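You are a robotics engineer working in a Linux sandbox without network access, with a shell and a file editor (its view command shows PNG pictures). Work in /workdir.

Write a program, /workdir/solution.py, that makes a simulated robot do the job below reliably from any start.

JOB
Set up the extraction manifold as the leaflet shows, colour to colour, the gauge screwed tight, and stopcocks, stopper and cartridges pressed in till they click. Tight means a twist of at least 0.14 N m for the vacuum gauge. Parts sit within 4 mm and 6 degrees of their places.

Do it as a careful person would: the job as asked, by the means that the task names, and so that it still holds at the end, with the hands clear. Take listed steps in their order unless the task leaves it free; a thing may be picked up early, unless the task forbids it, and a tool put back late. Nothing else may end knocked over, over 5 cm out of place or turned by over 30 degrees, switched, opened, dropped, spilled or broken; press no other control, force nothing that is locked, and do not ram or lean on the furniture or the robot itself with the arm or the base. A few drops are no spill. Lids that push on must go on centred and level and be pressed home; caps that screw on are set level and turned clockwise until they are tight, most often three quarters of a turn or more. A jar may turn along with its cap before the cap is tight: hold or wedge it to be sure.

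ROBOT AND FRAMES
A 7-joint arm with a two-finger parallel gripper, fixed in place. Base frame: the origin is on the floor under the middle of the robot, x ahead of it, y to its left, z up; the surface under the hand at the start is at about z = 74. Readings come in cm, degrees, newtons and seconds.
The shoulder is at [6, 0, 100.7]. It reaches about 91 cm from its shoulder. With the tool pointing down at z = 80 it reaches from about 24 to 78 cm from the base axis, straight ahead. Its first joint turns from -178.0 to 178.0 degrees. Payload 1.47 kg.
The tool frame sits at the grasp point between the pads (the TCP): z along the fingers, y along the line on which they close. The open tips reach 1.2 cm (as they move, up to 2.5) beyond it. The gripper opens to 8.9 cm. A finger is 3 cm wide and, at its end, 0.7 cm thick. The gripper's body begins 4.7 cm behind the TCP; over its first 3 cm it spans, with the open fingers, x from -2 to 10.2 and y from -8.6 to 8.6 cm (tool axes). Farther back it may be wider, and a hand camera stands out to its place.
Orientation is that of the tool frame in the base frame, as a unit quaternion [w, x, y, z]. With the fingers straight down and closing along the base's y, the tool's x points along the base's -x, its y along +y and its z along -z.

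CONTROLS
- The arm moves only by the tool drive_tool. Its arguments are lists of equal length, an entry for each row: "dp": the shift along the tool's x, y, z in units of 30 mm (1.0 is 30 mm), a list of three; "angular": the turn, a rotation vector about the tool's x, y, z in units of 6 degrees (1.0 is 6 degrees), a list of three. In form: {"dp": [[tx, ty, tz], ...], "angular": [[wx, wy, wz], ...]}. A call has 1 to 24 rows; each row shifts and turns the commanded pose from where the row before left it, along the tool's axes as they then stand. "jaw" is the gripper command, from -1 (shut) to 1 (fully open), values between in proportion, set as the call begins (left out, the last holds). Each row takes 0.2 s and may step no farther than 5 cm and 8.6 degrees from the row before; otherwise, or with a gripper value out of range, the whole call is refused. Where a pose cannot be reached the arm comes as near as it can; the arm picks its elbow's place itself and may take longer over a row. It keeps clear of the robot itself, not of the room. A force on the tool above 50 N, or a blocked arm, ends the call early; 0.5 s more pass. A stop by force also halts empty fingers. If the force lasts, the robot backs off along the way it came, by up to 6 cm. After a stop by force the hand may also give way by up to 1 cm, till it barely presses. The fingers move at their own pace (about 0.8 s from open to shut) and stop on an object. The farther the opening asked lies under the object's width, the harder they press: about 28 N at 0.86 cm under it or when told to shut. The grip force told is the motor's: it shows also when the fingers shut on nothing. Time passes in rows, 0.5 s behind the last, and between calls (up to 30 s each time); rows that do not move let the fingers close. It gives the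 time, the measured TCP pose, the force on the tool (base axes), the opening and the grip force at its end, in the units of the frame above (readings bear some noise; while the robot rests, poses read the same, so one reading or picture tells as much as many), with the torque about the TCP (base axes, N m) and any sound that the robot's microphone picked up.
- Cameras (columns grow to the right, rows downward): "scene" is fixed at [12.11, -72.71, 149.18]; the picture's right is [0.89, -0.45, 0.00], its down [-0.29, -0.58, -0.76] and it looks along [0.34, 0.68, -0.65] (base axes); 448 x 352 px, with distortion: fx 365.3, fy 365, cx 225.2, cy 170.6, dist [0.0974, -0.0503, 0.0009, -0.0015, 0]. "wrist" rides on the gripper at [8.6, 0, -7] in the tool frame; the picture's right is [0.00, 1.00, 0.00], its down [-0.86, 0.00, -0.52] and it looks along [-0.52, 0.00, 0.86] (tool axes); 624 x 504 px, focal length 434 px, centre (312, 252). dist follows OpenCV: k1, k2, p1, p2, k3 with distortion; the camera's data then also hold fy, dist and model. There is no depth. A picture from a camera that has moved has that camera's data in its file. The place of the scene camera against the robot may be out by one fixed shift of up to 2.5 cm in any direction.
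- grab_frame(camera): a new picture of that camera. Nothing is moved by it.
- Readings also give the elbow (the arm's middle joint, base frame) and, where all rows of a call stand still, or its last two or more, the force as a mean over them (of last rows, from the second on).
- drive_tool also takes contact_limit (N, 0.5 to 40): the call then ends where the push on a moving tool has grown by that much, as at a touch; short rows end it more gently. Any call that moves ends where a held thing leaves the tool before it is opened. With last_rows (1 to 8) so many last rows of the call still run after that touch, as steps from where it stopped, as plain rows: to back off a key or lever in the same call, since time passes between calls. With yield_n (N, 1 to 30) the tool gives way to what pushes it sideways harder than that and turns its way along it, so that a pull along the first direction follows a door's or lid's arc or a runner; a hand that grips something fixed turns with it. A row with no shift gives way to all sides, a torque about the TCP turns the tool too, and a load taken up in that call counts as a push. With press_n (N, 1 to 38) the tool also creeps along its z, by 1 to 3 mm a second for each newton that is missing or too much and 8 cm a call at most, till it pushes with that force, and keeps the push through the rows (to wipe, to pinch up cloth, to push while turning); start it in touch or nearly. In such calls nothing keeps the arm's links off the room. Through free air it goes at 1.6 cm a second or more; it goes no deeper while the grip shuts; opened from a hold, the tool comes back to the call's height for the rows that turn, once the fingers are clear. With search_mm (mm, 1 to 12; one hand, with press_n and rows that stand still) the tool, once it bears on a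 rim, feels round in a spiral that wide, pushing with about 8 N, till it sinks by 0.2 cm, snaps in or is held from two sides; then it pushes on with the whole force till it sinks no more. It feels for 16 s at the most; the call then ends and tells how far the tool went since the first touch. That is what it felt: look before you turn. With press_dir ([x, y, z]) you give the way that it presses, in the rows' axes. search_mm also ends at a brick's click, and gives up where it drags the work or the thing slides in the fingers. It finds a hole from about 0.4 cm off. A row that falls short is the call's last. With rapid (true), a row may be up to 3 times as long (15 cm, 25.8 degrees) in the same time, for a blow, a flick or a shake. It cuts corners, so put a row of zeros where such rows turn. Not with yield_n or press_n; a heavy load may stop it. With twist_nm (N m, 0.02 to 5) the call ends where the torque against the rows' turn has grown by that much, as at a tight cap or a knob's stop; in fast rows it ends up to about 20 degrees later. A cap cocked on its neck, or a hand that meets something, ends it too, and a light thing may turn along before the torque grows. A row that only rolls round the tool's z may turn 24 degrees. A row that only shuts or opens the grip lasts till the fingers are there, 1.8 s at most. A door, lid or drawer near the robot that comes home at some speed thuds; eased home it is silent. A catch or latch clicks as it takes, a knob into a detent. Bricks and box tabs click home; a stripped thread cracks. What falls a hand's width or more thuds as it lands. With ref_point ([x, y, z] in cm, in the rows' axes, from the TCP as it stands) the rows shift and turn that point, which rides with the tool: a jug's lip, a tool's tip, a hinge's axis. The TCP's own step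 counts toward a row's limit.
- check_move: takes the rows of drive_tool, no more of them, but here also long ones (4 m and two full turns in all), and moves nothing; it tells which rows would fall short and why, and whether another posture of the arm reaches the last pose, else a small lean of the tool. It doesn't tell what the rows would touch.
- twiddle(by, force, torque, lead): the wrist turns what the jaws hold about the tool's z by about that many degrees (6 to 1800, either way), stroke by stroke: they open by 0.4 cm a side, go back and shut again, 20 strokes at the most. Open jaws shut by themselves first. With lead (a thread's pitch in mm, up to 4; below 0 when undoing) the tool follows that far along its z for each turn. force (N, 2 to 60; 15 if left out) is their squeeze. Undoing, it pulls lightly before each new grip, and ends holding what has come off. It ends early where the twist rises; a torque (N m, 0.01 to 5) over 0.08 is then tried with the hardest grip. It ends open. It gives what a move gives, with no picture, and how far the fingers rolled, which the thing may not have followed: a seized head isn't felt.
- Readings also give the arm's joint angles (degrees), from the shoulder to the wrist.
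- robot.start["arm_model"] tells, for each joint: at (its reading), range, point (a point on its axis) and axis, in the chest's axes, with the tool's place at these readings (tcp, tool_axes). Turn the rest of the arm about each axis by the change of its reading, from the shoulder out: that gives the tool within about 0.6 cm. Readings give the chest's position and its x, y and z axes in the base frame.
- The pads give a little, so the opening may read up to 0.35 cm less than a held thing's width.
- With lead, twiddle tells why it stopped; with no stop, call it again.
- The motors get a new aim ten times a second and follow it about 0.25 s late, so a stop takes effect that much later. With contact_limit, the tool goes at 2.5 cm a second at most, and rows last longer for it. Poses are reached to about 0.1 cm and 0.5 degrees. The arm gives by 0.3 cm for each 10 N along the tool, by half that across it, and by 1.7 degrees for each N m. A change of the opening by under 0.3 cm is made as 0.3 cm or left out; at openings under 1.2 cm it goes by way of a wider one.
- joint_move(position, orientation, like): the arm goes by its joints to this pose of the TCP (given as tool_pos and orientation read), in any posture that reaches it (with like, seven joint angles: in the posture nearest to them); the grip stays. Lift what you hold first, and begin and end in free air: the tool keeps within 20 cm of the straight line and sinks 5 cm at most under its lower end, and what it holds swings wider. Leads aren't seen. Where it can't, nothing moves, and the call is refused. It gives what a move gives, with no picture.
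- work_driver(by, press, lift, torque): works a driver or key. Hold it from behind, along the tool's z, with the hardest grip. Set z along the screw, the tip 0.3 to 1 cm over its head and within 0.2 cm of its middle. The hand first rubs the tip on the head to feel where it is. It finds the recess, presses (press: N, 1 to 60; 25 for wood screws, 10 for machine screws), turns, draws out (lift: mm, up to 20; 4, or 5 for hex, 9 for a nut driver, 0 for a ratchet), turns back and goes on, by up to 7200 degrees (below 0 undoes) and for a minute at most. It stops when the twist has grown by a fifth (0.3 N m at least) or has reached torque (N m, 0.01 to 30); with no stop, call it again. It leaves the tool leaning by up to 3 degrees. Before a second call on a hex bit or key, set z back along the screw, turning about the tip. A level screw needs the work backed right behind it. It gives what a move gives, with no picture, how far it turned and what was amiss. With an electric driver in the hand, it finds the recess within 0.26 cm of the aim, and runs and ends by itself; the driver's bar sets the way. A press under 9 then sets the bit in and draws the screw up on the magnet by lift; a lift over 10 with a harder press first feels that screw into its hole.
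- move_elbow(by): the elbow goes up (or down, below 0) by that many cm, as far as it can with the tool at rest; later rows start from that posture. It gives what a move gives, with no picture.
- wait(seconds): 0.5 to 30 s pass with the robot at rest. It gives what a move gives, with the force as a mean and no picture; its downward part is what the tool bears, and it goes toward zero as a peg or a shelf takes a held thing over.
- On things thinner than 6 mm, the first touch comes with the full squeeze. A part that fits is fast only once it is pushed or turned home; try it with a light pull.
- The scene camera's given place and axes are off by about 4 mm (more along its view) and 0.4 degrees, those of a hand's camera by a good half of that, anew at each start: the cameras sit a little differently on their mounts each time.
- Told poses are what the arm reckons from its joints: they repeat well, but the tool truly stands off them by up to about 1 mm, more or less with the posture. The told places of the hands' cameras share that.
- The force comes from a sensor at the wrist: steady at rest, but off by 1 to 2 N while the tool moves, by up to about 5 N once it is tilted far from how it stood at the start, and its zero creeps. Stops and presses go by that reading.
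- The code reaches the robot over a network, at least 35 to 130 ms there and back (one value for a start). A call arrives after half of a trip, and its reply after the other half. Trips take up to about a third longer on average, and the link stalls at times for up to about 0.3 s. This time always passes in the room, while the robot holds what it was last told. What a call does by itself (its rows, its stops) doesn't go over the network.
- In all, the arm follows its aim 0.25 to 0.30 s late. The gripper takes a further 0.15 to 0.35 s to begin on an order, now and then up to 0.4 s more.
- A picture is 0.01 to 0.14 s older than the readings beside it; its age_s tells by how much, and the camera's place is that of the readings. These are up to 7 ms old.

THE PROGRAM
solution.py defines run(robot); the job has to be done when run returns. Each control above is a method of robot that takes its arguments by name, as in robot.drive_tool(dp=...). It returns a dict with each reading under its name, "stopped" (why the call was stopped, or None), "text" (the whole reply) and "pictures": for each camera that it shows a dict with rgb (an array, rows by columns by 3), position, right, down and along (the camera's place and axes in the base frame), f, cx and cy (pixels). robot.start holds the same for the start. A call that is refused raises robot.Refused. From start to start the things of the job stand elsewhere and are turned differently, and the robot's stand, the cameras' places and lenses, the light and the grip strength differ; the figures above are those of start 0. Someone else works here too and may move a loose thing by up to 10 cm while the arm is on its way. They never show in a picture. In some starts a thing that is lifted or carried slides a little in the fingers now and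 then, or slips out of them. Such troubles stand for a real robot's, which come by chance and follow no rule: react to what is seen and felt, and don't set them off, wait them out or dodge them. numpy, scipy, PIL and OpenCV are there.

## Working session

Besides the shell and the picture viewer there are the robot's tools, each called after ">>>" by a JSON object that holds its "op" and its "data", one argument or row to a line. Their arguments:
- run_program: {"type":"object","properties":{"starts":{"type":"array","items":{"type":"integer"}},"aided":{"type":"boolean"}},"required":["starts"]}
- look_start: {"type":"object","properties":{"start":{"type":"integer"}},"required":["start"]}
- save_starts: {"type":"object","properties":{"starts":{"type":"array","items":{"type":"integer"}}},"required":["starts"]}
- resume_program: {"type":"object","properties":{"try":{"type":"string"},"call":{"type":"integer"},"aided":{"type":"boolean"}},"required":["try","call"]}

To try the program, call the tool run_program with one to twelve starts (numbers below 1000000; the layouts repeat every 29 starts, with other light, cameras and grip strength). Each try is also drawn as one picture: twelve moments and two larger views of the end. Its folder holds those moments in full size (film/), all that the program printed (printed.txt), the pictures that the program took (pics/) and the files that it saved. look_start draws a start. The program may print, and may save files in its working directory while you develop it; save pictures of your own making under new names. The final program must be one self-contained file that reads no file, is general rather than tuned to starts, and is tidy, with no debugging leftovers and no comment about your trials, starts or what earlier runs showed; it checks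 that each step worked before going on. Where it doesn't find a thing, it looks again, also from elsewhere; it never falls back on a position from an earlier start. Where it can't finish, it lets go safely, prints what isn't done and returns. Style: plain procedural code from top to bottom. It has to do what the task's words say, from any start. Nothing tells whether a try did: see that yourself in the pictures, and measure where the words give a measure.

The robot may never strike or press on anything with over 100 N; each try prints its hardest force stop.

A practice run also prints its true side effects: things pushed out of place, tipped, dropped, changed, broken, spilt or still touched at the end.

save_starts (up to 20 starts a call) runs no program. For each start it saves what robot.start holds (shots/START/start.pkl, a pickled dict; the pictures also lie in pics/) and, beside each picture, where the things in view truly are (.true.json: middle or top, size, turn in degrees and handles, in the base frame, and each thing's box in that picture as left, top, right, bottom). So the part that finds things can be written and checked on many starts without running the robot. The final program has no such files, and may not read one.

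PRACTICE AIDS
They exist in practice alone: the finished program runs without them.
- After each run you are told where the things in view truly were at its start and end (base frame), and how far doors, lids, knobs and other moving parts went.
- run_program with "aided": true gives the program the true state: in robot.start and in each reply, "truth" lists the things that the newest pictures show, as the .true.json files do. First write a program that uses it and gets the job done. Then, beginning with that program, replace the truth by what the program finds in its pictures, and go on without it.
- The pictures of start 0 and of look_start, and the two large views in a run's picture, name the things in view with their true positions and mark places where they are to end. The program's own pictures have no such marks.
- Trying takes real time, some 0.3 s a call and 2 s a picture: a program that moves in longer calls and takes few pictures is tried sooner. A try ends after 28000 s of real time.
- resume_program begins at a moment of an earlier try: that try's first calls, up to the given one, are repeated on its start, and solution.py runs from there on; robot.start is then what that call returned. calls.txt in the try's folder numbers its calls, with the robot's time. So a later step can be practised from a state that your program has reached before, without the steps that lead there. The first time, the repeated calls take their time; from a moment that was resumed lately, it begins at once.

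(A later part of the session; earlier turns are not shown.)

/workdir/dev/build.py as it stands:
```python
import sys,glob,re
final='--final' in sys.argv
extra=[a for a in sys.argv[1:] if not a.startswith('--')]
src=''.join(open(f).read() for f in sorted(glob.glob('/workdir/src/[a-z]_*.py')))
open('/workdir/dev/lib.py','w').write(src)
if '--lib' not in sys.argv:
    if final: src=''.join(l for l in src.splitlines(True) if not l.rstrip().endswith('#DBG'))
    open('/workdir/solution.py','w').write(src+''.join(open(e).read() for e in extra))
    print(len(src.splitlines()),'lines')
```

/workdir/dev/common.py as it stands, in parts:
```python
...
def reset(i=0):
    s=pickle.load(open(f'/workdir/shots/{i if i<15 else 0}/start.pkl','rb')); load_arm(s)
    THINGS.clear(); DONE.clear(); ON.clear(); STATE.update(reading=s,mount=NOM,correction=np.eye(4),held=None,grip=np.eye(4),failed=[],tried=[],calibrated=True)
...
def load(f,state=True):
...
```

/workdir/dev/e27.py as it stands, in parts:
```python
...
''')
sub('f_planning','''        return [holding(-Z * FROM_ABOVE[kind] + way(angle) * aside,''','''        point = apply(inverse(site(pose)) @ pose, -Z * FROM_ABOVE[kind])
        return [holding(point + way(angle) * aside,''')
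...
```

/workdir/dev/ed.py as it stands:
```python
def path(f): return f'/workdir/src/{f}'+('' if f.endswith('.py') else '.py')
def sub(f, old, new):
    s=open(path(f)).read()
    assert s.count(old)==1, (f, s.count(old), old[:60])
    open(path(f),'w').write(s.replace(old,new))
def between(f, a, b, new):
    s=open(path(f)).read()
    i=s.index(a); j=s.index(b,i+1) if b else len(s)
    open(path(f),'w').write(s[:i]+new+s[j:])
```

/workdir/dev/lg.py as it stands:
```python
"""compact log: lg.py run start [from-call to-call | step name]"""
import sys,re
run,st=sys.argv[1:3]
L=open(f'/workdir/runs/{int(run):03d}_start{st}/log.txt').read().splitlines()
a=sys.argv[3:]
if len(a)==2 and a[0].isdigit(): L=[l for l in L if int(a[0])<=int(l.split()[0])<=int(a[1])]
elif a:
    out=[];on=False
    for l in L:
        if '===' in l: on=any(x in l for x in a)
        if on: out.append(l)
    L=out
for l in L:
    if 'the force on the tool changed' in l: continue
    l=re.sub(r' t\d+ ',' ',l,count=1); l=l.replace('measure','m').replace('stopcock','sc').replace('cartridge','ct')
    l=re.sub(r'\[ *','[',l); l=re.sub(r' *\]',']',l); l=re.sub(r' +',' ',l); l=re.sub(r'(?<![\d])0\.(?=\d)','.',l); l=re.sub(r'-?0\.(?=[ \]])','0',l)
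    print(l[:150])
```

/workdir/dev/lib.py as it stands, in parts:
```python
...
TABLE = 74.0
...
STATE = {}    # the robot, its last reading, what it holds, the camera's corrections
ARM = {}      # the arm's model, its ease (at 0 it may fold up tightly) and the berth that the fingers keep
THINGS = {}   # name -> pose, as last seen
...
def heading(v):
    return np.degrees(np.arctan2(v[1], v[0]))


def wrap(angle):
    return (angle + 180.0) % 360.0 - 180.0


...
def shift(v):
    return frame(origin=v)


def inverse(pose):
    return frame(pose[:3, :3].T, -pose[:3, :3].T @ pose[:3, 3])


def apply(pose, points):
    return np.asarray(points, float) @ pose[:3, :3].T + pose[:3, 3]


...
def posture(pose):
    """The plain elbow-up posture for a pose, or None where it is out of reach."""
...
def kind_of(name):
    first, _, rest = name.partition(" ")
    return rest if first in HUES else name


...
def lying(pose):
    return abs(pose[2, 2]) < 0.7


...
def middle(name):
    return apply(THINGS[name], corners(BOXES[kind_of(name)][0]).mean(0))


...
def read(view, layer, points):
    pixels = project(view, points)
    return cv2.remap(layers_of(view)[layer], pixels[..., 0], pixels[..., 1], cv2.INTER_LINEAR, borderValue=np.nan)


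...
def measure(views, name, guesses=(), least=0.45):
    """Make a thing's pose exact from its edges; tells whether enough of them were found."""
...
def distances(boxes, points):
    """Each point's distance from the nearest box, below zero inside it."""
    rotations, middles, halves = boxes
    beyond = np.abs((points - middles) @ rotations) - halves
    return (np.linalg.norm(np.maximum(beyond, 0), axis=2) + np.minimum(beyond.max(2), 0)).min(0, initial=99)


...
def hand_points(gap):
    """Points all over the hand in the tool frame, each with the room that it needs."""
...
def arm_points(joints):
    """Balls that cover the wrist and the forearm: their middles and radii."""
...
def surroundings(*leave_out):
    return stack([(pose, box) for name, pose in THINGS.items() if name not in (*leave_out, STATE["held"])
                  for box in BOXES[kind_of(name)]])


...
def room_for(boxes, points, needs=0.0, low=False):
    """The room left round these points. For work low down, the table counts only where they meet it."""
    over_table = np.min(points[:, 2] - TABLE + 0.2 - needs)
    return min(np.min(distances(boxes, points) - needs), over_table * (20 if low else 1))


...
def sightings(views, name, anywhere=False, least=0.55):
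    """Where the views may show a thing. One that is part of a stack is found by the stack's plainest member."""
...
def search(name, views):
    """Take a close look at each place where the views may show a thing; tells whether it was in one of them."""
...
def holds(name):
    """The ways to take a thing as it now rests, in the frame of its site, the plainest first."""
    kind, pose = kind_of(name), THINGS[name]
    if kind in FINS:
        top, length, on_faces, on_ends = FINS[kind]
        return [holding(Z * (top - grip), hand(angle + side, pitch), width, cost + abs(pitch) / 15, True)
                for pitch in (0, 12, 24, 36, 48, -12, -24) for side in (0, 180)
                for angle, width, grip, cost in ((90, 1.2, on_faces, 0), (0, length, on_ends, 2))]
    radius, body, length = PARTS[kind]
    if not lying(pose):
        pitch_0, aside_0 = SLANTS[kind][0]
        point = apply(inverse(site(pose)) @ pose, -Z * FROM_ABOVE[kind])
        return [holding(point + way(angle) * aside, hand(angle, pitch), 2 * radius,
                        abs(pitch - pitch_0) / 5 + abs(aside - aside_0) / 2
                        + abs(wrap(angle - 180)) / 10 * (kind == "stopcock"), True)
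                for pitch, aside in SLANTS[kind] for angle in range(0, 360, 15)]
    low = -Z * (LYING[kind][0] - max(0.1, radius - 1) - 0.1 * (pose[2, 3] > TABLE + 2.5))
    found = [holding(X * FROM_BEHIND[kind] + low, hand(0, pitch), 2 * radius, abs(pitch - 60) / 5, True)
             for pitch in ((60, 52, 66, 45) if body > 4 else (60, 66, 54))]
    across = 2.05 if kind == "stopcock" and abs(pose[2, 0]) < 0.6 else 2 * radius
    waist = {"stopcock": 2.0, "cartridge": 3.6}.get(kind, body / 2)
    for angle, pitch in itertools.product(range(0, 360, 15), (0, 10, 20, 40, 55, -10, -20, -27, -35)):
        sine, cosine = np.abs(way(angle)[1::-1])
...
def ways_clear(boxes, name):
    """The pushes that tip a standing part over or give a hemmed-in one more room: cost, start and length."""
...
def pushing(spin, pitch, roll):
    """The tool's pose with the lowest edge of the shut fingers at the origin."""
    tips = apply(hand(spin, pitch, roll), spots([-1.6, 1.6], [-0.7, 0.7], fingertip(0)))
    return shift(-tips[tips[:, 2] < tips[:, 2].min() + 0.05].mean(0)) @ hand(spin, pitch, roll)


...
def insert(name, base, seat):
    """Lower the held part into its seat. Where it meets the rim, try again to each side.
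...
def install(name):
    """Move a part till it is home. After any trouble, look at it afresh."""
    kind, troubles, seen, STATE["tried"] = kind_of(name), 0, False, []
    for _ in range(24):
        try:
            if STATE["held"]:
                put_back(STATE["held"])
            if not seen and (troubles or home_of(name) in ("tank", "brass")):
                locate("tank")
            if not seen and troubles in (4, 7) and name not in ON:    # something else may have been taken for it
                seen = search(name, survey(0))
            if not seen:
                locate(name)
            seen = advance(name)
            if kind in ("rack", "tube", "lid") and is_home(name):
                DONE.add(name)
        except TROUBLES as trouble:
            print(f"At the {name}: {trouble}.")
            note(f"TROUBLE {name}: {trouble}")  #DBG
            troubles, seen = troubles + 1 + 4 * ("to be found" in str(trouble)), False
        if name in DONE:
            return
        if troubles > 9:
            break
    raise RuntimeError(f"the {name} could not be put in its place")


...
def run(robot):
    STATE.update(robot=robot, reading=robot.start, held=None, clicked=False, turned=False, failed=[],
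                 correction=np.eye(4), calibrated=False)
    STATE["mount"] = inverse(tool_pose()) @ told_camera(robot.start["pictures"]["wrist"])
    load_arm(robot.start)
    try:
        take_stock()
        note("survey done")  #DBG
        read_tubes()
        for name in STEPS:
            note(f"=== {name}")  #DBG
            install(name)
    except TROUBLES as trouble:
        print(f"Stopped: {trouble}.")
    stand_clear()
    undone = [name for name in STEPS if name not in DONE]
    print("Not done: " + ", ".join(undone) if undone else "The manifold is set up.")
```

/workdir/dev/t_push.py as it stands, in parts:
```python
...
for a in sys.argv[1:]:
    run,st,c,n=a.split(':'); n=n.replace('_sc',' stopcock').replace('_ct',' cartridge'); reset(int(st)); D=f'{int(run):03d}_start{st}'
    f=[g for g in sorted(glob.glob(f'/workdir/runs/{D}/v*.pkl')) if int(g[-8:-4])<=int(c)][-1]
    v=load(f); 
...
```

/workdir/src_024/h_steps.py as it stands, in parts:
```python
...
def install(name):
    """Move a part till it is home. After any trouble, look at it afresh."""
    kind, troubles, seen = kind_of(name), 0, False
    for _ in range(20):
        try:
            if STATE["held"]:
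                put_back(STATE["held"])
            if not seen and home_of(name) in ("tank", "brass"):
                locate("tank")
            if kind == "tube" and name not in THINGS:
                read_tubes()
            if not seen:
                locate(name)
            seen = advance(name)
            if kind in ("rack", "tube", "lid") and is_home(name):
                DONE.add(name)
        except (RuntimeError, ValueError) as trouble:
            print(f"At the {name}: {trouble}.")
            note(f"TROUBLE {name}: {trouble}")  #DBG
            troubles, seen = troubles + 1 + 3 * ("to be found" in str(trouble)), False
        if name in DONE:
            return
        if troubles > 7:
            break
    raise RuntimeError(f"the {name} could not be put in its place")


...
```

```bash
cd /workdir/dev; python lg.py 38 125 "purple stopcock" | grep -E "===|push|plan|TROUBLE|searching|seated|FORCED|handle|hop|press" | cut -c1-130 | tail -22; echo; python lg.py 38 134 "blue stopcock" | grep -E "===|push|plan|TROUBLE|searching|seated|FORCED|handle|hop|press" | cut -c1-130 | tail -12;  grep -h "seated.*stopcock" ../runs/038_start12[48]/log.txt | tail -30 | cut -c1-100
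```

```text
1404 === purple sc
1409 plan purple sc -> None cost 16.5 ease 1 berth .15 hold 2.7 w2.0 pitch -27 head -0 seat [37.2 -34.5 74.6] 14
1429 push purple sc cost 5.4 [-2.1 -2.1 0] [[.64, -.7, -.3, 41.72], [-.64, -.71, .3, -30.49], [-.42, .0, -.91, 77.09]]
1440 push purple sc cost 4.0 [-1.5 -2.6 0] [[.87, -.5, -.0, 40.59], [-.5, -.87, -.0, -30.66], [.0, .0, -1.0, 76.65]]
1451 push purple sc cost 4.3 [-1.5 -2.6 0] [[.79, -.5, -.37, 39.95], [-.45, -.87, .21, -31.08], [-.42, .0, -.91, 77.09]]
1461 push purple sc cost 2.3 [-1.5 2.6 0] [[.5, -.86, -.0, 40.22], [-.86, -.5, -.0, -38.66], [.0, .0, -1.0, 76.65]]
1471 push purple sc cost inf 
1471 plan purple sc -> sc stand cost 7.0 ease 1 berth .15 hold 1.8 w1.2 pitch 60 head 0 seat [-4.8 0 4.6] -120
1493 hop (0, 0) h.01 off [.08 -.09]
1497 seated purple sc [-.12 -.04 -.03] [0 .1 -4.6]
1497 plan purple sc -> lid cost 4.4 ease 1 berth .15 hold 1.7 w1.2 pitch 0 head 165 seat [5.5 0 8.] -90
1518 handle gain -86 at 0
1521 hop (0, 0) h.12 off [-.03 .05]
1522 press 12 F[-.7, .4, 11.7] at [52.17 2.06 91.98]
1523 press 18 F[-.7, -.6, 17.4] at [52.2 2.05 91.97]
1524 press 24 F[-.7, -.7, 23.1] at [52.22 2. 91.81]
1525 press 30 F[-2.4, .3, 29.2] at [52.11 2.01 91.64]
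1526 press 2 F[4.7, .0, 2.6] at [51.91 2.04 91.63]
1530 seated purple sc [.06 -.04 .02] [.4 .1 7.8]

1008 plan blue sc -> sc stand cost 11.1 ease 1 berth .15 hold 5.6 w1.2 pitch 54 head 0 seat [-4.8 0 4.6] -105
1032 hop (0, 0) h.03 off [.02 0]
1036 seated blue sc [-.03 -.02 0] [.1 0 -1.4]
1036 plan blue sc -> lid cost 2.6 ease 1 berth .15 hold 1.7 w1.2 pitch 0 head -165 seat [2.5 0 8.] -90
1057 handle gain -51 at 0
1061 hop (0, 0) h.04 off [.02 -.06]
1062 press 12 F[-2.8, .1, 11.3] at [52.04 9.95 91.96]
1063 press 18 F[-1.9, -.2, 17.3] at [52.11 10 91.88]
1064 press 24 F[-2.8, -.3, 23.7] at [52.15 10.05 91.77]
1065 press 30 F[-2.9, -.1, 30.1] at [52.15 10.05 91.76]
1066 press 2 F[2.9, -.3, 2.0] at [51.83 9.92 91.68]
1070 seated blue sc [.07 .02 -.04] [-.1 .1 -6.3]
512 t872 seated red stopcock [ 0.1  -0.03  0.06] [-0.  -0.1 -0.5]
545 t920 seated red stopcock [ 0.06  0.   -0.01] [-0.1  0.2 -0.3]
598 t1026 seated yellow stopcock [-0.03 -0.09  0.  ] [ 0.1 -0.  -6.5]
627 t1069 seated yellow stopcock [ 0.08 -0.01 -0.04] [-0.   0.2  1.7]
701 t1198 seated green stopcock [-0.02  0.   -0.01] [0.1 0.1 9.7]
729 t1238 seated green stopcock [ 0.06  0.01 -0.03] [ 0.   0.2 -0.7]
817 t1384 seated blue stopcock [-0.03  0.06 -0.05] [-0.1 -0.1 13.3]
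848 t1428 seated blue stopcock [ 0.1   0.   -0.04] [-0.   0.1 -0.9]
902 t1510 seated purple stopcock [ 0.06 -0.05 -0.02] [ 0.1 -0.  -2.3]
957 t1585 seated purple stopcock [ 0.05  0.01 -0.07] [-0.3  0.1 -4.5]
537 t948 seated red stopcock [-0.06 -0.02 -0.02] [ 0.  -0.  -3.6]
647 t1127 seated red stopcock [-0.06  0.13 -0.06] [ 0.  -0.   9.8]
681 t1175 seated red stopcock [ 0.14 -0.06 -0.01] [0.  0.2 0. ]
771 t1331 seated yellow stopcock [ 0.04 -0.02 -0.03] [0.1 0.1 0.7]
889 t1537 seated green stopcock [ 0.    0.05 -0.05] [-0.1 -0.1 16.2]
921 t1583 seated green stopcock [ 0.07 -0.04 -0.01] [0.2 0.2 0.6]
974 t1684 seated blue stopcock [-0.03 -0.11 -0.01] [ 0.  -0.  -0.7]
1085 t1866 seated blue stopcock [-0.06 -0.01 -0.03] [ 0.  -0.   2.8]
1167 t2000 seated blue stopcock [ 0.03  0.01 -0.03] [-0.1 -0.  -2.7]
1246 t2112 seated blue stopcock [-0.03 -0.06  0.06] [0.1 0.1 2.2]
1275 t2151 seated blue stopcock [ 0.09 -0.   -0.01] [ 0.1  0.1 -0.4]
1329 t2256 seated purple stopcock [-0.01  0.01 -0.01] [ 0.  -0.  -6.9]
1358 t2298 seated purple stopcock [ 0.    0.   -0.01] [ 0.1  0.1 -2.8]
```

```bash
cd /workdir; python - <<'E'
import glob,re,numpy as np
rows=[]
for f in sorted(glob.glob('runs/0[23]*_start*/log.txt')):
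    if int(f[5:8])<27: continue
    L=open(f).read().splitlines()
    for i,l in enumerate(L):
        m=re.search(r'plan (\w+ stopcock) -> lid cost .* head (\S+) ',l)
        if m:
            meas=[]
            for k in L[i+1:]:
                if ' plan ' in k or '===' in k or 'TROUBLE' in k: break
                mm=re.search(r'measure '+m[1]+r' (\S+) d.* r\[(.*?)\]',k)
                if mm: meas.append((k.split()[0],float(mm[1]),float(mm[2].split()[2])))
                s=re.search(r'seated .*\] \[(.*)\]',k)
                if s: rows.append((f[5:17],l.split()[0],m[1],int(m[2]),float(s[1].split()[2]),meas)); break
a=np.array([r[4] for r in rows]); h=np.array([abs(r[3]) for r in rows])
for H in set(h): print(H,(h==H).sum(),'sd',a[h==H].std().round(2),'n>3',(abs(a[h==H])>3).sum(),'n>5',(abs(a[h==H])>5).sum())
for r in rows:
    if abs(r[4])>3 or abs(r[3])!=180: print(r)
E
```

```text
180 237 sd 0.73 n>3 0 n>5 0
165 17 sd 3.73 n>3 11 n>5 2
135 1 sd 0.0 n>3 1 n>5 0
('031_start116', '768', 'green stopcock', -165, -2.7, [('772', 0.8, -3.1), ('790', 0.56, -0.1), ('799', 0.61, -2.7)])
('031_start116', '1100', 'blue stopcock', 165, 3.5, [('1105', 0.81, 4.6), ('1124', 0.6, -0.0), ('1134', 0.7, 3.5)])
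('031_start116', '1276', 'purple stopcock', 165, 2.9, [('1280', 0.84, -3.0), ('1297', 0.6, -0.7), ('1309', 0.67, 2.9)])
('031_start119', '1214', 'purple stopcock', -165, -3.8, [('1218', 0.82, -4.4), ('1235', 0.48, 0.0), ('1246', 0.66, -3.8)])
('031_start121', '1352', 'purple stopcock', -165, -3.8, [('1356', 0.8, -3.4), ('1373', 0.53, -0.6), ('1382', 0.64, -3.8)])
('031_start122', '1574', 'blue stopcock', -165, -3.4, [('1578', 0.8, -4.7), ('1595', 0.62, -0.0), ('1606', 0.6, -3.4)])
('033_start117', '1868', 'blue stopcock', 165, 4.6, [('1872', 0.8, -4.1), ('1889', 0.62, 1.8), ('1901', 0.65, 4.6)])
('033_start118', '1555', 'purple stopcock', -165, -3.0, [('1559', 0.8, 0.7), ('1576', 0.53, -1.7), ('1587', 0.66, -3.0)])
('033_start120', '1181', 'blue stopcock', -165, -3.9, [('1185', 0.84, -2.9), ('1202', 0.55, -0.6), ('1212', 0.72, -3.9)])
('033_start123', '1118', 'green stopcock', -165, -2.5, [('1122', 0.81, -0.2), ('1141', 0.49, -1.8), ('1151', 0.55, -2.5)])
('034_start128', '988', 'green stopcock', 135, 3.4, [('992', 0.77, -2.9), ('1007', 0.42, -5.0), ('1018', 0.55, 3.4)])
('038_start118', '863', 'yellow stopcock', -165, -3.9, [('868', 0.85, 4.9), ('885', 0.55, -0.5), ('894', 0.68, -3.9)])
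('038_start118', '1395', 'blue stopcock', -165, -3.7, [('1400', 0.85, 3.4), ('1417', 0.57, -1.2), ('1428', 0.65, -3.7)])
('038_start124', '921', 'purple stopcock', -165, -4.5, [('927', 0.84, -0.5), ('944', 0.6, -1.7), ('957', 0.62, -4.5)])
('038_start125', '1165', 'green stopcock', -165, -2.1, [('1170', 0.8, -2.4), ('1187', 0.61, -0.5), ('1198', 0.6, -2.1)])
('038_start125', '1497', 'purple stopcock', 165, 7.8, [('1501', 0.8, -3.1), ('1518', 0.55, -2.1), ('1530', 0.65, 7.8)])
('038_start128', '1329', 'purple stopcock', -165, -2.8, [('1333', 0.8, -2.9), ('1349', 0.57, -0.6), ('1358', 0.55, -2.8)])
('038_start134', '1036', 'blue stopcock', -165, -6.3, [('1040', 0.83, -3.1), ('1057', 0.55, -0.3), ('1070', 0.7, -6.3)])
```

```bash
cd /workdir; python - <<'E'
import sys; sys.path.insert(0,'dev')
from ed import *
sub('f_planning','''+ abs(wrap(angle - 180)) / 10 * (kind == "stopcock"), True)''','''+ 3 * np.sqrt(abs(wrap(angle - 180))) * (kind == "stopcock"), True)''')
sub('f_planning','''    if not lying(pose):
        pitch_0''','''    if not lying(pose):    # a stopcock that is not held square to its handle twists as it is pressed in
        pitch_0''')
sub('h_steps','''kind, troubles, seen, STATE["tried"] = kind_of(name), 0, False, []
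''','''kind, troubles, seen = kind_of(name), 0, False
    STATE.update(tried=[], failed=[])
''')
sub('h_steps','''clicked=False, turned=False, failed=[],
                 correction''','''clicked=False, turned=False,
                 correction''')
E
cd dev; F="===|push|plan|TROUBLE|searching|FORCED|GAVE|50 N"; python lg.py 38 124 "red cartridge" "blue cartridge" | grep -E "$F" | cut -c1-125; grep -n "force on the tool\|above" ../runs/038_start124/log.txt | grep -v changed | cut -c1-200
```

```text
957 === red ct
962 plan red ct -> None cost 14.0 ease 1 berth .15 hold .9 w1.6 pitch -10 head -0 seat [33.6 28.8 75.1] -49
981 plan red ct -> red sc cost 2.5 ease 1 berth .15 hold 1.8 w1.6 pitch 60 head 0 seat [0 0 6.6] 0
1001 FORCED DROP red ct
1004 TROUBLE red ct: the red ct slipped out of the fingers
1019 searching red ct
1025 push red ct cost inf 
1025 TROUBLE red ct: there is no way to take the red ct
1031 push red ct cost inf 
1031 TROUBLE red ct: there is no way to take the red ct
1037 push red ct cost inf 
1037 TROUBLE red ct: there is no way to take the red ct
1074 push red ct cost inf 
1074 TROUBLE red ct: there is no way to take the red ct
1080 push red ct cost inf 
1080 TROUBLE red ct: there is no way to take the red ct
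1086 push red ct cost inf 
1086 TROUBLE red ct: there is no way to take the red ct
1123 push red ct cost inf 
1123 TROUBLE red ct: there is no way to take the red ct
1129 push red ct cost inf 
1129 TROUBLE red ct: there is no way to take the red ct
1135 push red ct cost inf 
1135 TROUBLE red ct: there is no way to take the red ct
1135 GAVE UP red ct the red ct could not be put in its place
1543 === blue ct
1550 plan blue ct -> None cost 25.2 ease 1 berth .15 hold 10.0 w7.4 pitch 55 head -90 seat [17.1 43.4 75.] 76
1550 push blue ct cost inf 
1572 plan blue ct -> blue sc cost 2.7 ease 1 berth .15 hold 2.0 w1.6 pitch 60 head 0 seat [0 0 6.6] -135
1598 FORCED DROP blue ct
1601 TROUBLE blue ct: the blue ct slipped out of the fingers
1616 searching blue ct
1744 plan blue ct -> None cost 21.3 ease 1 berth .15 hold 5.8 w7.4 pitch -20 head 90 seat [20.7 36.7 75.1] -27
1759 TROUBLE blue ct: the fingers met something beside the blue ct
1767 plan blue ct -> None cost 21.6 ease 1 berth .15 hold 6.2 w7.4 pitch -10 head 90 seat [20.7 36.7 75.] -27
1789 FORCED DROP blue ct
1792 TROUBLE blue ct: the blue ct slipped out of the fingers
1800 searching blue ct
1940 TROUBLE blue ct: the blue ct is not to be found
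1946 searching blue ct
2090 TROUBLE blue ct: the blue ct is not to be found
2090 GAVE UP blue ct the blue ct could not be put in its place
642:1785 t2726 drive_tool: stopped in row 1: the force on the tool passed its limit at  heard None F[-0.3, 0.3, 4.8] at [36.68, 49.35, 92.04]
```

```bash
cd /workdir/dev; F="===|push|plan|TROUBLE|searching|FORCED|GAVE|50 N"; python lg.py 38 25 "yellow stopcock" | grep -E "$F" | cut -c1-115; echo;  python lg.py 38 118 "red stopcock" | grep -E "$F" | cut -c1-115; echo; python lg.py 38 19 "blue stopcock" "red cartridge" | grep -E "$F" | cut -c1-115
```

```text
606 === yellow sc
611 plan yellow sc -> sc stand cost 11.2 ease 1 berth .15 hold 5.8 w1.2 pitch 54 head 0 seat [-4.8 0 4.6] 60
634 FORCED DROP yellow sc
637 TROUBLE yellow sc: the yellow sc slipped out of the fingers
647 plan yellow sc -> lid cost 3.0 ease 1 berth .15 hold .1 w1.2 pitch 0 head 180 seat [-5.5 0 8.] -90
658 FORCED DROP yellow sc
661 TROUBLE yellow sc: the yellow sc slipped out of the fingers
668 searching yellow sc
823 TROUBLE yellow sc: the yellow sc is not to be found
879 searching yellow sc
922 plan yellow sc -> None cost 17.1 ease 1 berth .15 hold 3.3 w1.2 pitch -10 head -0 seat [46.2 -34.7 74.6] 21
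930 searching yellow sc
1085 TROUBLE yellow sc: the yellow sc is not to be found
1085 GAVE UP yellow sc the yellow sc could not be put in its place

479 === red sc
486 plan red sc -> sc stand cost 7.5 ease 1 berth .15 hold 2.0 w1.2 pitch 60 head 0 seat [8. 0 4.6] 105
515 plan red sc -> lid cost .3 ease 1 berth .15 hold .0 w1.2 pitch 0 head 180 seat [-8.5 0 8.] -90
534 TROUBLE red sc: the red sc has turned in the fingers
543 FORCED DROP red sc
546 TROUBLE red sc: the red sc slipped out of the fingers
555 plan red sc -> lid cost .3 ease 1 berth .15 hold .0 w1.2 pitch 0 head 180 seat [-8.5 0 8.] -90
567 FORCED DROP red sc
570 TROUBLE red sc: the red sc slipped out of the fingers
577 plan red sc -> None cost 16.4 ease 0 berth -.25 hold 3.1 w2.0 pitch 0 head 0 seat [25.4 33. 74.5] -33
584 TROUBLE red sc: the fingers met something beside the red sc
622 plan red sc -> None cost 16.7 ease 0 berth -.25 hold 3.4 w2.1 pitch 0 head 180 seat [25.4 33. 74.5] -33
629 TROUBLE red sc: the fingers met something beside the red sc
637 plan red sc -> None cost 17.6 ease 0 berth -.25 hold 4.3 w1.2 pitch 0 head 0 seat [25.4 33. 74.6] -33
644 TROUBLE red sc: the fingers met something beside the red sc
652 plan red sc -> None cost 17.9 ease 0 berth -.25 hold 4.5 w1.2 pitch 0 head 180 seat [25.4 33. 74.6] -33
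659 TROUBLE red sc: the fingers met something beside the red sc
697 plan red sc -> None cost 18.6 ease 0 berth -.25 hold 5.3 w2.0 pitch 0 head 0 seat [22.3 35.9 74.5] -27
703 TROUBLE red sc: the fingers met something beside the red sc
711 plan red sc -> None cost 18.9 ease 0 berth -.25 hold 5.5 w2.1 pitch 0 head 180 seat [22.3 35.9 74.5] -27
717 TROUBLE red sc: the fingers met something beside the red sc
725 plan red sc -> None cost 19.3 ease 0 berth -.25 hold 5.9 w3.8 pitch -10 head -90 seat [39. 18.1 74.5] 91
743 FORCED DROP red sc
746 TROUBLE red sc: the red sc slipped out of the fingers
746 GAVE UP red sc the red sc could not be put in its place

1211 === blue sc
1215 plan blue sc -> None cost 21.9 ease 1 berth .15 hold 5.0 w3.8 pitch 0 head 90 seat [44.9 27.9 74.6] -86
1236 plan blue sc -> sc stand cost 6.7 ease 1 berth .15 hold 1.5 w1.2 pitch 60 head 0 seat [-8. 0 4.6] -120
1267 plan blue sc -> lid cost 2.7 ease 1 berth .15 hold 1.7 w1.2 pitch 0 head 165 seat [2.5 0 8.] -90
1285 FORCED DROP blue sc
1288 TROUBLE blue sc: the blue sc slipped out of the fingers
1295 plan blue sc -> None cost 21.4 ease 1 berth .15 hold 2.7 w1.2 pitch 0 head 0 seat [66.1 -2.1 74.6] -94
1310 FORCED DROP blue sc
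1313 TROUBLE blue sc: the blue sc slipped out of the fingers
1320 plan blue sc -> None cost 31.3 ease 0 berth -.25 hold 10.8 w4.2 pitch -35 head -75 seat [31.2 -22.7 74.6] 21
1320 push blue sc cost inf 
1323 TROUBLE blue sc: the hand met something on its way in
1332 plan blue sc -> None cost 31.0 ease 0 berth -.25 hold 11.1 w4.2 pitch -27 head -75 seat [31.2 -22.7 74.6] 21
1335 TROUBLE blue sc: the hand met something on its way in
1381 push blue sc cost inf 
1381 plan blue sc -> None cost 33.9 ease 0 berth -.25 hold 13.0 w4.3 pitch -35 head -60 seat [37.4 -20 74.6] 30
1381 push blue sc cost inf 
1386 TROUBLE blue sc: the hand met something on its way in
1395 push blue sc cost inf 
1395 plan blue sc -> None cost 34.4 ease 0 berth -.25 hold 14.4 w4.3 pitch -27 head -60 seat [31.2 -22.7 74.6] 21
1402 TROUBLE blue sc: the fingers met something beside the blue sc
1411 push blue sc cost inf 
1411 plan blue sc -> None cost 36.3 ease 0 berth -.25 hold 15.8 w4.2 pitch -35 head -75 seat [31.2 -22.7 74.6] 21
1411 push blue sc cost inf 
1414 TROUBLE blue sc: the hand met something on its way in
1460 push blue sc cost inf 
1460 plan blue sc -> None cost 36.0 ease 0 berth -.25 hold 16.1 w4.2 pitch -27 head -75 seat [31.2 -22.7 74.6] 21
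1468 TROUBLE blue sc: the fingers met something beside the blue sc
1477 push blue sc cost 16.0 [.1 18. 0] [[.0, .87, -.5, 59.81], [1.0, -.0, .0, -2.62], [.0, -.5, -.87, 76.67]]
1492 push blue sc cost inf 
1492 push blue sc cost inf 
1492 TROUBLE blue sc: there is no way to take the blue sc
1498 push blue sc cost inf 
1498 push blue sc cost inf 
1498 TROUBLE blue sc: there is no way to take the blue sc
1498 GAVE UP blue sc the blue sc could not be put in its place
1837 === red ct
1842 plan red ct -> None cost 13.7 ease 1 berth .15 hold .4 w1.6 pitch 0 head 0 seat [65.6 -10.7 75.] 83
1861 plan red ct -> red sc cost 3.3 ease 1 berth .15 hold 3.2 w1.6 pitch 66 head 0 seat [0 0 6.6] -75
1880 FORCED DROP red ct
1883 TROUBLE red ct: the red ct slipped out of the fingers
1894 push red ct cost inf 
1894 TROUBLE red ct: there is no way to take the red ct
1903 push red ct cost inf 
1903 TROUBLE red ct: there is no way to take the red ct
1912 push red ct cost inf 
1912 TROUBLE red ct: there is no way to take the red ct
1958 push red ct cost inf 
1958 TROUBLE red ct: there is no way to take the red ct
1968 push red ct cost inf 
1968 TROUBLE red ct: there is no way to take the red ct
1977 push red ct cost inf 
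1977 TROUBLE red ct: there is no way to take the red ct
2023 push red ct cost inf 
2023 TROUBLE red ct: there is no way to take the red ct
2033 push red ct cost inf 
2033 TROUBLE red ct: there is no way to take the red ct
2042 push red ct cost inf 
2042 TROUBLE red ct: there is no way to take the red ct
2042 GAVE UP red ct the red ct could not be put in its place
```

```bash
cd /workdir/dev; cat t_multi.py | head -20; python t_multi.py 0.75 3 38:124:1025 38:25:922 38:25:930 38:19:1320 38:19:1894 38:124:1800; python lg.py 38 25 879 935 | grep -v deviates | cut -c1-130 | tail -22
```

```text
"""t_multi.py scale cols run:start:call ...   whole pictures (nearest saved look at or after the call)"""
from common import *
s,cols=float(sys.argv[1]),int(sys.argv[2]); ims=[]
for a in sys.argv[3:]:
    run,st,c=map(int,a.split(':')); reset(st)
    f=[g for g in sorted(glob.glob(f'/workdir/runs/{run:03d}_start{st}/v*.pkl')) if int(g[-8:-4])>=c][0]
    v=load(f); im=(255*(canvas(v,s)/255.)**.8).astype(np.uint8)
    draw_boxes(im,v,[n for n in THINGS if n!="table's end" and n not in ('leaflet','brass')] if os.environ.get('B') else [],s)
    cv2.putText(im,f'{st}:{f[-8:-4]}',(3,12),0,.45,(0,0,255),1); ims.append(im)
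tile(ims,cols)
879 m yellow sc .15 d[2.95 .26 0] r[10.2 -146.1 -97.4] at [48.02 -13.86 74.6]
879 m yellow sc .15 d[2.95 .26 0] r[10.2 -146.1 -97.4] at [48.02 -13.86 74.6]
879 m sc stand .85 d[-.04 .01 -.04] r[.1 0 -.1] at [46.01 -18.56 73.96]
879 m green sc .14 d[-.02 -.02 0] r[-90.3 2.8 -1.7] at [51.23 -17.02 74.6]
879 searching yellow sc
885 m sc stand .96 d[.17 .14 -.01] r[0 0 -.1] at [46.02 -18.56 73.99]
885 m sc stand .64 d[.24 .11 -.02] r[0 0 2.] at [46.02 -24.97 73.98]
885 m sc stand .81 d[.14 .17 .02] r[0 0 -.2] at [46.02 -15.38 74.02]
885 m sc stand .97 d[.02 0 -.01] r[0 0 0] at [46.02 -18.56 73.99]
888 m sc stand 1.00 d[.01 -.02 -.04] r[0 0 0] at [46.03 -18.58 73.96]
922 m yellow sc .38 d[2.78 .35 0] r[1.3 -153.5 -91.9] at [48.3 -14.13 76.15]
922 m yellow sc .38 d[2.78 .35 0] r[1.3 -153.5 -91.9] at [48.3 -14.13 76.15]
922 m sc stand .80 d[.01 .03 -.03] r[0 0 0] at [46.04 -18.55 73.97]
922 m green sc .53 d[.03 .52 0] r[-.7 0 -.4] at [50.69 -16.97 74.6]
922 plan yellow sc -> None cost 17.1 ease 1 berth .15 hold 3.3 w1.2 pitch -10 head -0 seat [46.2 -34.7 74.6] 21
926 m yellow sc .13 d[-.02 -.56 0] r[-43. -4.4 20.9] at [48.05 -14.62 76.17]
930 m yellow sc .36 d[.02 -.37 0] r[-3.6 -.4 10.6] at [48.16 -14.47 76.17]
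930 m yellow sc .36 d[.02 -.37 0] r[-3.6 -.4 10.6] at [48.16 -14.47 76.17]
930 m sc stand .87 d[-.01 -.02 -.03] r[0 0 0] at [46.03 -18.57 73.97]
930 m green sc .55 d[.01 .54 -.01] r[-.3 0 -.6] at [50.67 -16.98 74.59]
930 searching yellow sc
```

View /workdir/v/a.png

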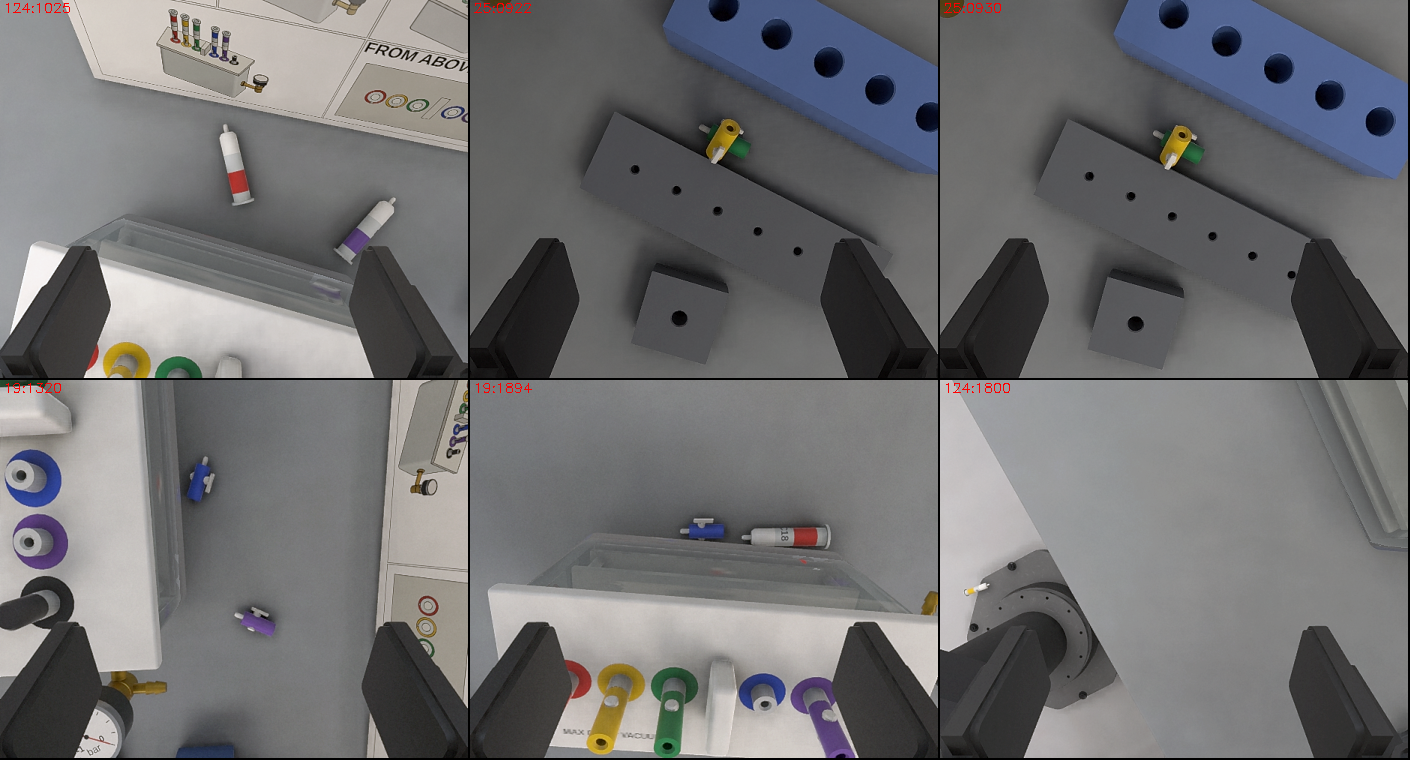

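```bash
cd /workdir/dev; python lg.py 38 124 1767 1830 | grep -v deviates | cut -c1-140 | head -50; python t_multi.py 0.75 3 38:124:1767 38:124:1778 38:124:1612; python lg.py 38 124 1601 1744 | grep "blue ct" | cut -c1-120 | head -30
```

```text
1767 m blue ct .52 d[.04 -.02 0] r[-1.3 .2 .7] at [38.91 50.74 89.02]
1767 plan blue ct -> None cost 21.6 ease 1 berth .15 hold 6.2 w7.4 pitch -10 head 90 seat [20.7 36.7 75.] -27
1772 m blue ct .31 d[-.06 .15 -.01] r[-1.8 0 -3.6] at [39.05 50.67 89.02]
1777 m blue ct .51 d[-.01 .01 0] r[-1.7 .2 -.2] at [38.92 50.75 89.02]
1785 drive_tool: stopped in row 1: the force on the tool passed its limit at heard None F[-.3, .3, 4.8] at [36.68, 49.35, 92.04]
1785 gap 3.31 for 7.4
1789 FORCED DROP blue ct
1792 TROUBLE blue ct: the blue ct slipped out of the fingers
1797 m lid .83 d[.06 -.09 -.02] r[0 0 0] at [35.01 52.46 83.98]
1797 m lid .83 d[-.02 .01 -.02] r[0 0 0] at [35.01 52.46 83.98]
1800 m blue ct .00 d[0 0 0] r[0 0 0] at [23.18 40.22 75.05]
1800 m blue ct .00 d[0 0 0] r[0 0 0] at [23.18 40.22 75.05]
1800 searching blue ct
1807 m ct stand .99 d[.29 .31 -.03] r[0 0 0] at [64.36 30.99 73.97]
1807 m ct stand .60 d[.01 .33 .02] r[0 -.1 -5.1] at [59.3 36.07 74.02]
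1807 m ct stand .79 d[.26 .29 0] r[0 0 .1] at [61.82 33.53 74.]
1807 m ct stand 1.00 d[-.04 .02 -.03] r[0 0 .1] at [64.36 30.99 73.97]
1811 m ct stand 1.00 d[.01 -.02 -.05] r[.1 -.1 -.1] at [64.37 30.97 73.95]
1811 m blue ct .05 d[.17 .53 .01] r[1.3 -1. 0] at [59.45 36.59 81.86]
1811 m blue ct .04 d[.26 .06 0] r[-.6 0 0] at [62.07 33.57 81.86]
1811 m blue ct .03 d[.04 .28 0] r[-.1 .1 0] at [64.4 31.23 81.86]
1811 m blue ct .03 d[.1 .23 0] r[-.1 .2 0] at [66.99 28.63 81.86]
1811 m blue ct .04 d[.56 -.05 .01] r[-.5 -1.7 -.2] at [69.99 25.79 81.86]
1601 TROUBLE blue ct: the blue ct slipped out of the fingers
1610 m blue ct .20 d[-.1 -.11 0] r[0 -.1 0] at [36.62 50.58 98.48]
1616 m blue ct .10 d[.06 .33 .01] r[0 -.1 0] at [36.87 50.97 98.55]
1616 searching blue ct
1626 m blue ct .06 d[.29 .47 .01] r[1.4 -.9 .3] at [59.59 36.53 81.87]
1626 m blue ct .04 d[.17 .14 0] r[-1. -.9 -.1] at [62. 33.65 81.87]
1626 m blue ct .04 d[.05 .38 0] r[2.6 -1.4 -.5] at [64.42 31.33 81.86]
1626 m blue ct .03 d[.2 .28 0] r[4.3 -4.3 1.4] at [67.12 28.68 81.86]
1626 m blue ct .06 d[.49 .33 .01] r[1. -1.1 -.1] at [69.93 26.17 81.87]
1660 m blue ct .28 d[-.29 .26 0] r[-.5 0 -3.6] at [35.8 50.8 88.99]
1660 m blue ct .28 d[-.29 .26 0] r[-.5 0 -3.6] at [35.8 50.8 88.99]
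1663 m blue ct .31 d[.35 .02 -.02] r[1.5 0 -4.8] at [38.52 47.95 88.97]
1663 m blue ct .31 d[.35 .02 -.02] r[1.5 0 -4.8] at [38.52 47.95 88.97]
1666 m blue ct .00 d[0 0 0] r[0 0 0] at [38.83 50.95 95.34]
1666 m blue ct .00 d[0 0 0] r[0 0 0] at [38.83 50.95 95.34]
1669 m blue ct .00 d[0 0 0] r[0 0 0] at [36.2 47.57 95.34]
1669 m blue ct .00 d[0 0 0] r[0 0 0] at [36.2 47.57 95.34]
1672 m blue ct .00 d[0 0 0] r[0 0 0] at [54.94 40.22 81.4]
1672 m blue ct .00 d[0 0 0] r[0 0 0] at [54.94 40.22 81.4]
1705 m blue ct .34 d[.29 .06 .02] r[-22. -2.7 -6.7] at [38.37 47.93 89.01]
1705 m blue ct .34 d[.29 .06 .02] r[-22. -2.7 -6.7] at [38.37 47.93 89.01]
1708 m blue ct .27 d[-.18 .26 .02] r[-.2 0 -2.8] at [35.79 50.85 89.01]
1708 m blue ct .27 d[-.18 .26 .02] r[-.2 0 -2.8] at [35.79 50.85 89.01]
1711 m blue ct .00 d[0 0 0] r[0 0 0] at [36.34 48.32 95.34]
1711 m blue ct .00 d[0 0 0] r[0 0 0] at [36.34 48.32 95.34]
1744 m blue ct .52 d[-.05 .72 .01] r[-3.4 0 -9.2] at [38.93 50.76 89.]
1744 plan blue ct -> None cost 21.3 ease 1 berth .15 hold 5.8 w7.4 pitch -20 head 90 seat [20.7 36.7 75.1] -27
```

View /workdir/v/a.png

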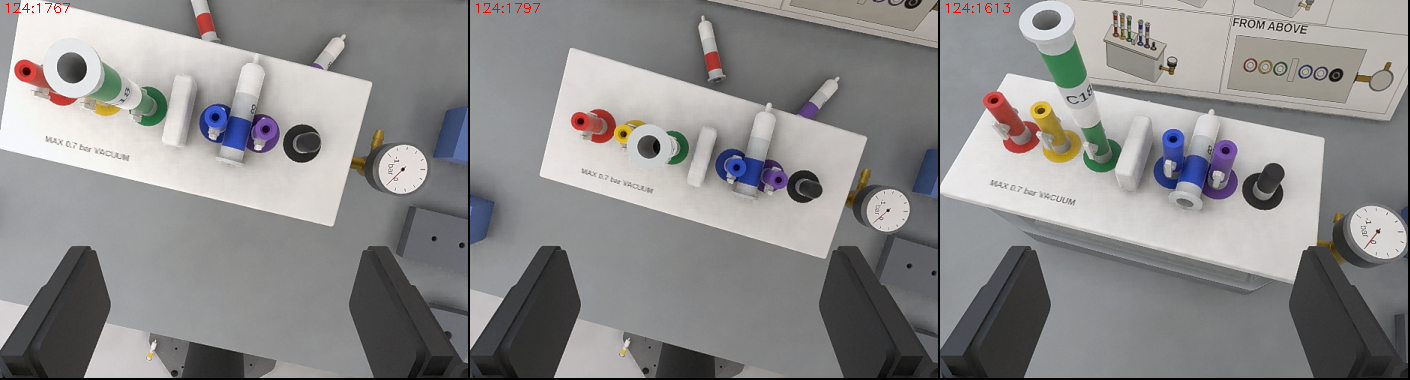

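```bash
cd /workdir/dev; cat > t_back.py <<'E'
from common import *
for a in sys.argv[1:]:
    run,st,c,n=a.split(':'); n=n.replace('_sc',' stopcock').replace('_ct',' cartridge'); reset(int(st)); D=f'{int(run):03d}_start{st}'
    f=[g for g in sorted(glob.glob(f'/workdir/runs/{D}/v*.pkl')) if int(g[-8:-4])<=int(c)][-1]
    v=load(f); measure([v],n,sightings([v],n)+[THINGS[n]])
    ARM.update(ease=0,berth=0.15); boxes=surroundings(n); loc=inverse(THINGS['tank'])
    W=ways_clear(boxes,n); print(a,apply(loc,middle(n)).round(1),len(W),[(round(c,1),round(heading((loc@b)[:3,0])),l) for c,b,l in W[:6]], np.degrees(ARM['limits']).round().tolist())
    for c,behind,length in W[:2]:
      for lean in [(s,0,r) for s in (0,180) for r in (30,35,40,45,-30,-35,-40,-45)]+[(s,p,0) for s in (90,270) for p in (50,-25)]:
        for aside in (-.6,.6):
            start=behind@shift((0,aside,TABLE+.15-middle(n)[2]))@pushing(*lean)
            if (loc@start)[1,2]>0: continue
            pts,needs=hand_points(0); out=[]
            for sh in (0,.5,1):
                p=shift(behind[:3,0]*length*sh)@start; d=distances(boxes,apply(p,pts))-needs; j=posture(p)
                out.append((round(d.min(),1),pts[d.argmin()].round(1).tolist(),None if j is None else round(room_for(boxes,*arm_points(j)),1)))
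            if min(o[0] for o in out)>-0.6: print('  ',lean,aside,out)
E
python t_back.py 38:19:1320:blue_sc 38:19:1894:red_ct | cut -c1-260; cd ..; python - <<'E'
import glob,re
n=0
for f in sorted(glob.glob('runs/03*_start*/log.txt')):
    L=open(f).read().splitlines()
    for a,b in zip(L,L[1:]):
        if ' gap ' in b:
            n+=1
            if a.split()[0]==b.split()[0] and 'drive_tool' in a and ': None' not in a: print(f[5:17],a[:120],b)
print(n)
E
```

```text
38:19:1320:blue_sc [0.6 6.6 0.6] 7 [(np.float64(4.3), 165, 14), (np.float64(5.1), 165, 18), (np.float64(5.3), -180, 18), (np.float64(6.0), 165, 10), (np.float64(7.0), 0, 18), (np.float64(7.7), 15, 6)] [[-175.0, 175.0], [-116.0, 118.0], [-175.0, 175.0], [-3.0, 
   (0, 0, 40) -0.6 [(np.float64(-0.3), [-1.6, -0.7, 2.5], np.float64(-0.2)), (np.float64(1.6), [-1.6, -0.7, 2.5], np.float64(-1.2)), (np.float64(1.0), [3.2, 4.8, -15.0], None)]
   (0, 0, 45) -0.6 [(np.float64(-0.2), [-1.6, -0.7, 2.5], None), (np.float64(1.1), [3.2, 4.8, -12.5], None), (np.float64(0.1), [3.2, 4.8, -15.0], None)]
   (0, 0, 45) 0.6 [(np.float64(-0.4), [0.0, 0.0, 2.5], np.float64(-2.0)), (np.float64(0.5), [-1.6, -0.7, 2.5], None), (np.float64(1.0), [3.2, 4.8, -12.5], None)]
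   (180, 0, -40) -0.6 [(np.float64(-0.3), [1.6, 0.7, 2.5], np.float64(-0.2)), (np.float64(1.6), [1.6, 0.7, 2.5], np.float64(-1.2)), (np.float64(1.2), [-2.0, -4.8, -15.0], None)]
   (180, 0, -45) -0.6 [(np.float64(-0.2), [1.6, 0.7, 2.5], None), (np.float64(1.2), [-2.0, -4.8, -12.5], None), (np.float64(0.3), [-2.0, -4.8, -15.0], None)]
   (180, 0, -45) 0.6 [(np.float64(-0.4), [0.0, 0.0, 2.5], np.float64(-2.0)), (np.float64(0.5), [1.6, 0.7, 2.5], None), (np.float64(1.2), [-2.0, -4.8, -12.5], None)]
   (90, 50, 0) -0.6 [(np.float64(-0.4), [0.8, -0.7, 2.5], None), (np.float64(0.8), [1.6, -0.7, 2.5], None), (np.float64(0.2), [-5.1, 1.2, -11.6], None)]
   (0, 0, 40) -0.6 [(np.float64(-0.3), [-1.6, -0.7, 2.5], np.float64(-0.2)), (np.float64(1.9), [3.2, 4.8, -15.0], np.float64(-1.5)), (np.float64(0.2), [3.2, 4.8, -15.0], None)]
   (0, 0, 45) 0.6 [(np.float64(-0.4), [0.0, 0.0, 2.5], np.float64(-2.0)), (np.float64(1.0), [-1.6, -0.7, 2.5], None), (np.float64(0.5), [3.2, 4.8, -12.5], None)]
   (180, 0, -40) -0.6 [(np.float64(-0.3), [1.6, 0.7, 2.5], np.float64(-0.2)), (np.float64(2.1), [1.6, 0.7, 2.5], np.float64(-1.5)), (np.float64(0.4), [-2.0, -4.8, -15.0], None)]
   (180, 0, -45) -0.6 [(np.float64(-0.2), [1.6, 0.7, 2.5], None), (np.float64(0.9), [-2.0, -4.8, -12.5], None), (np.float64(-0.4), [-2.0, -4.8, -15.0], None)]
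   (180, 0, -45) 0.6 [(np.float64(-0.4), [0.0, 0.0, 2.5], np.float64(-2.0)), (np.float64(1.0), [1.6, 0.7, 2.5], None), (np.float64(0.6), [-2.0, -4.8, -12.5], None)]
   (90, 50, 0) -0.6 [(np.float64(-0.4), [0.8, -0.7, 2.5], None), (np.float64(1.2), [-5.1, 1.2, -11.6], None), (np.float64(-0.5), [-5.1, 1.2, -11.6], None)]
38:19:1894:red_ct [5.8 5.9 0.9] 0 [] [[-175.0, 175.0], [-116.0, 118.0], [-175.0, 175.0], [-3.0, 181.0], [-175.0, 175.0], [-95.0, 178.0], [-175.0, 175.0]]
033_start118 473 t787 drive_tool: stopped in row 1: the held thing left the tool; the commande heard None F[1.2, 0.9, -2.6] at [24.48 473 t787 gap 0.0 for 2.7
035_start128 677 t1262 drive_tool: stopped in row 1: the held thing left the tool; the commande heard None F[-0.7, -0.6, -0.1] at [27 677 t1262 gap 0.0 for 2.0500000000000003
035_start128 734 t1403 drive_tool: stopped in row 1: the held thing left the tool; the commande heard None F[-0.4, -0.8, 0.1] at [31. 734 t1403 gap 2.0 for 4.201097182358627
035_start128 1257 t2133 drive_tool: stopped in row 1: the held thing left the tool; the commande heard None F[-4.2, -7.2, 6.1] at [28 1257 t2133 gap 5.16 for 7.4
038_start124 1785 t2726 drive_tool: stopped in row 1: the force on the tool passed its limit at  heard None F[-0.3, 0.3, 4.8] at [36. 1785 t2726 gap 3.31 for 7.4
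1627
```

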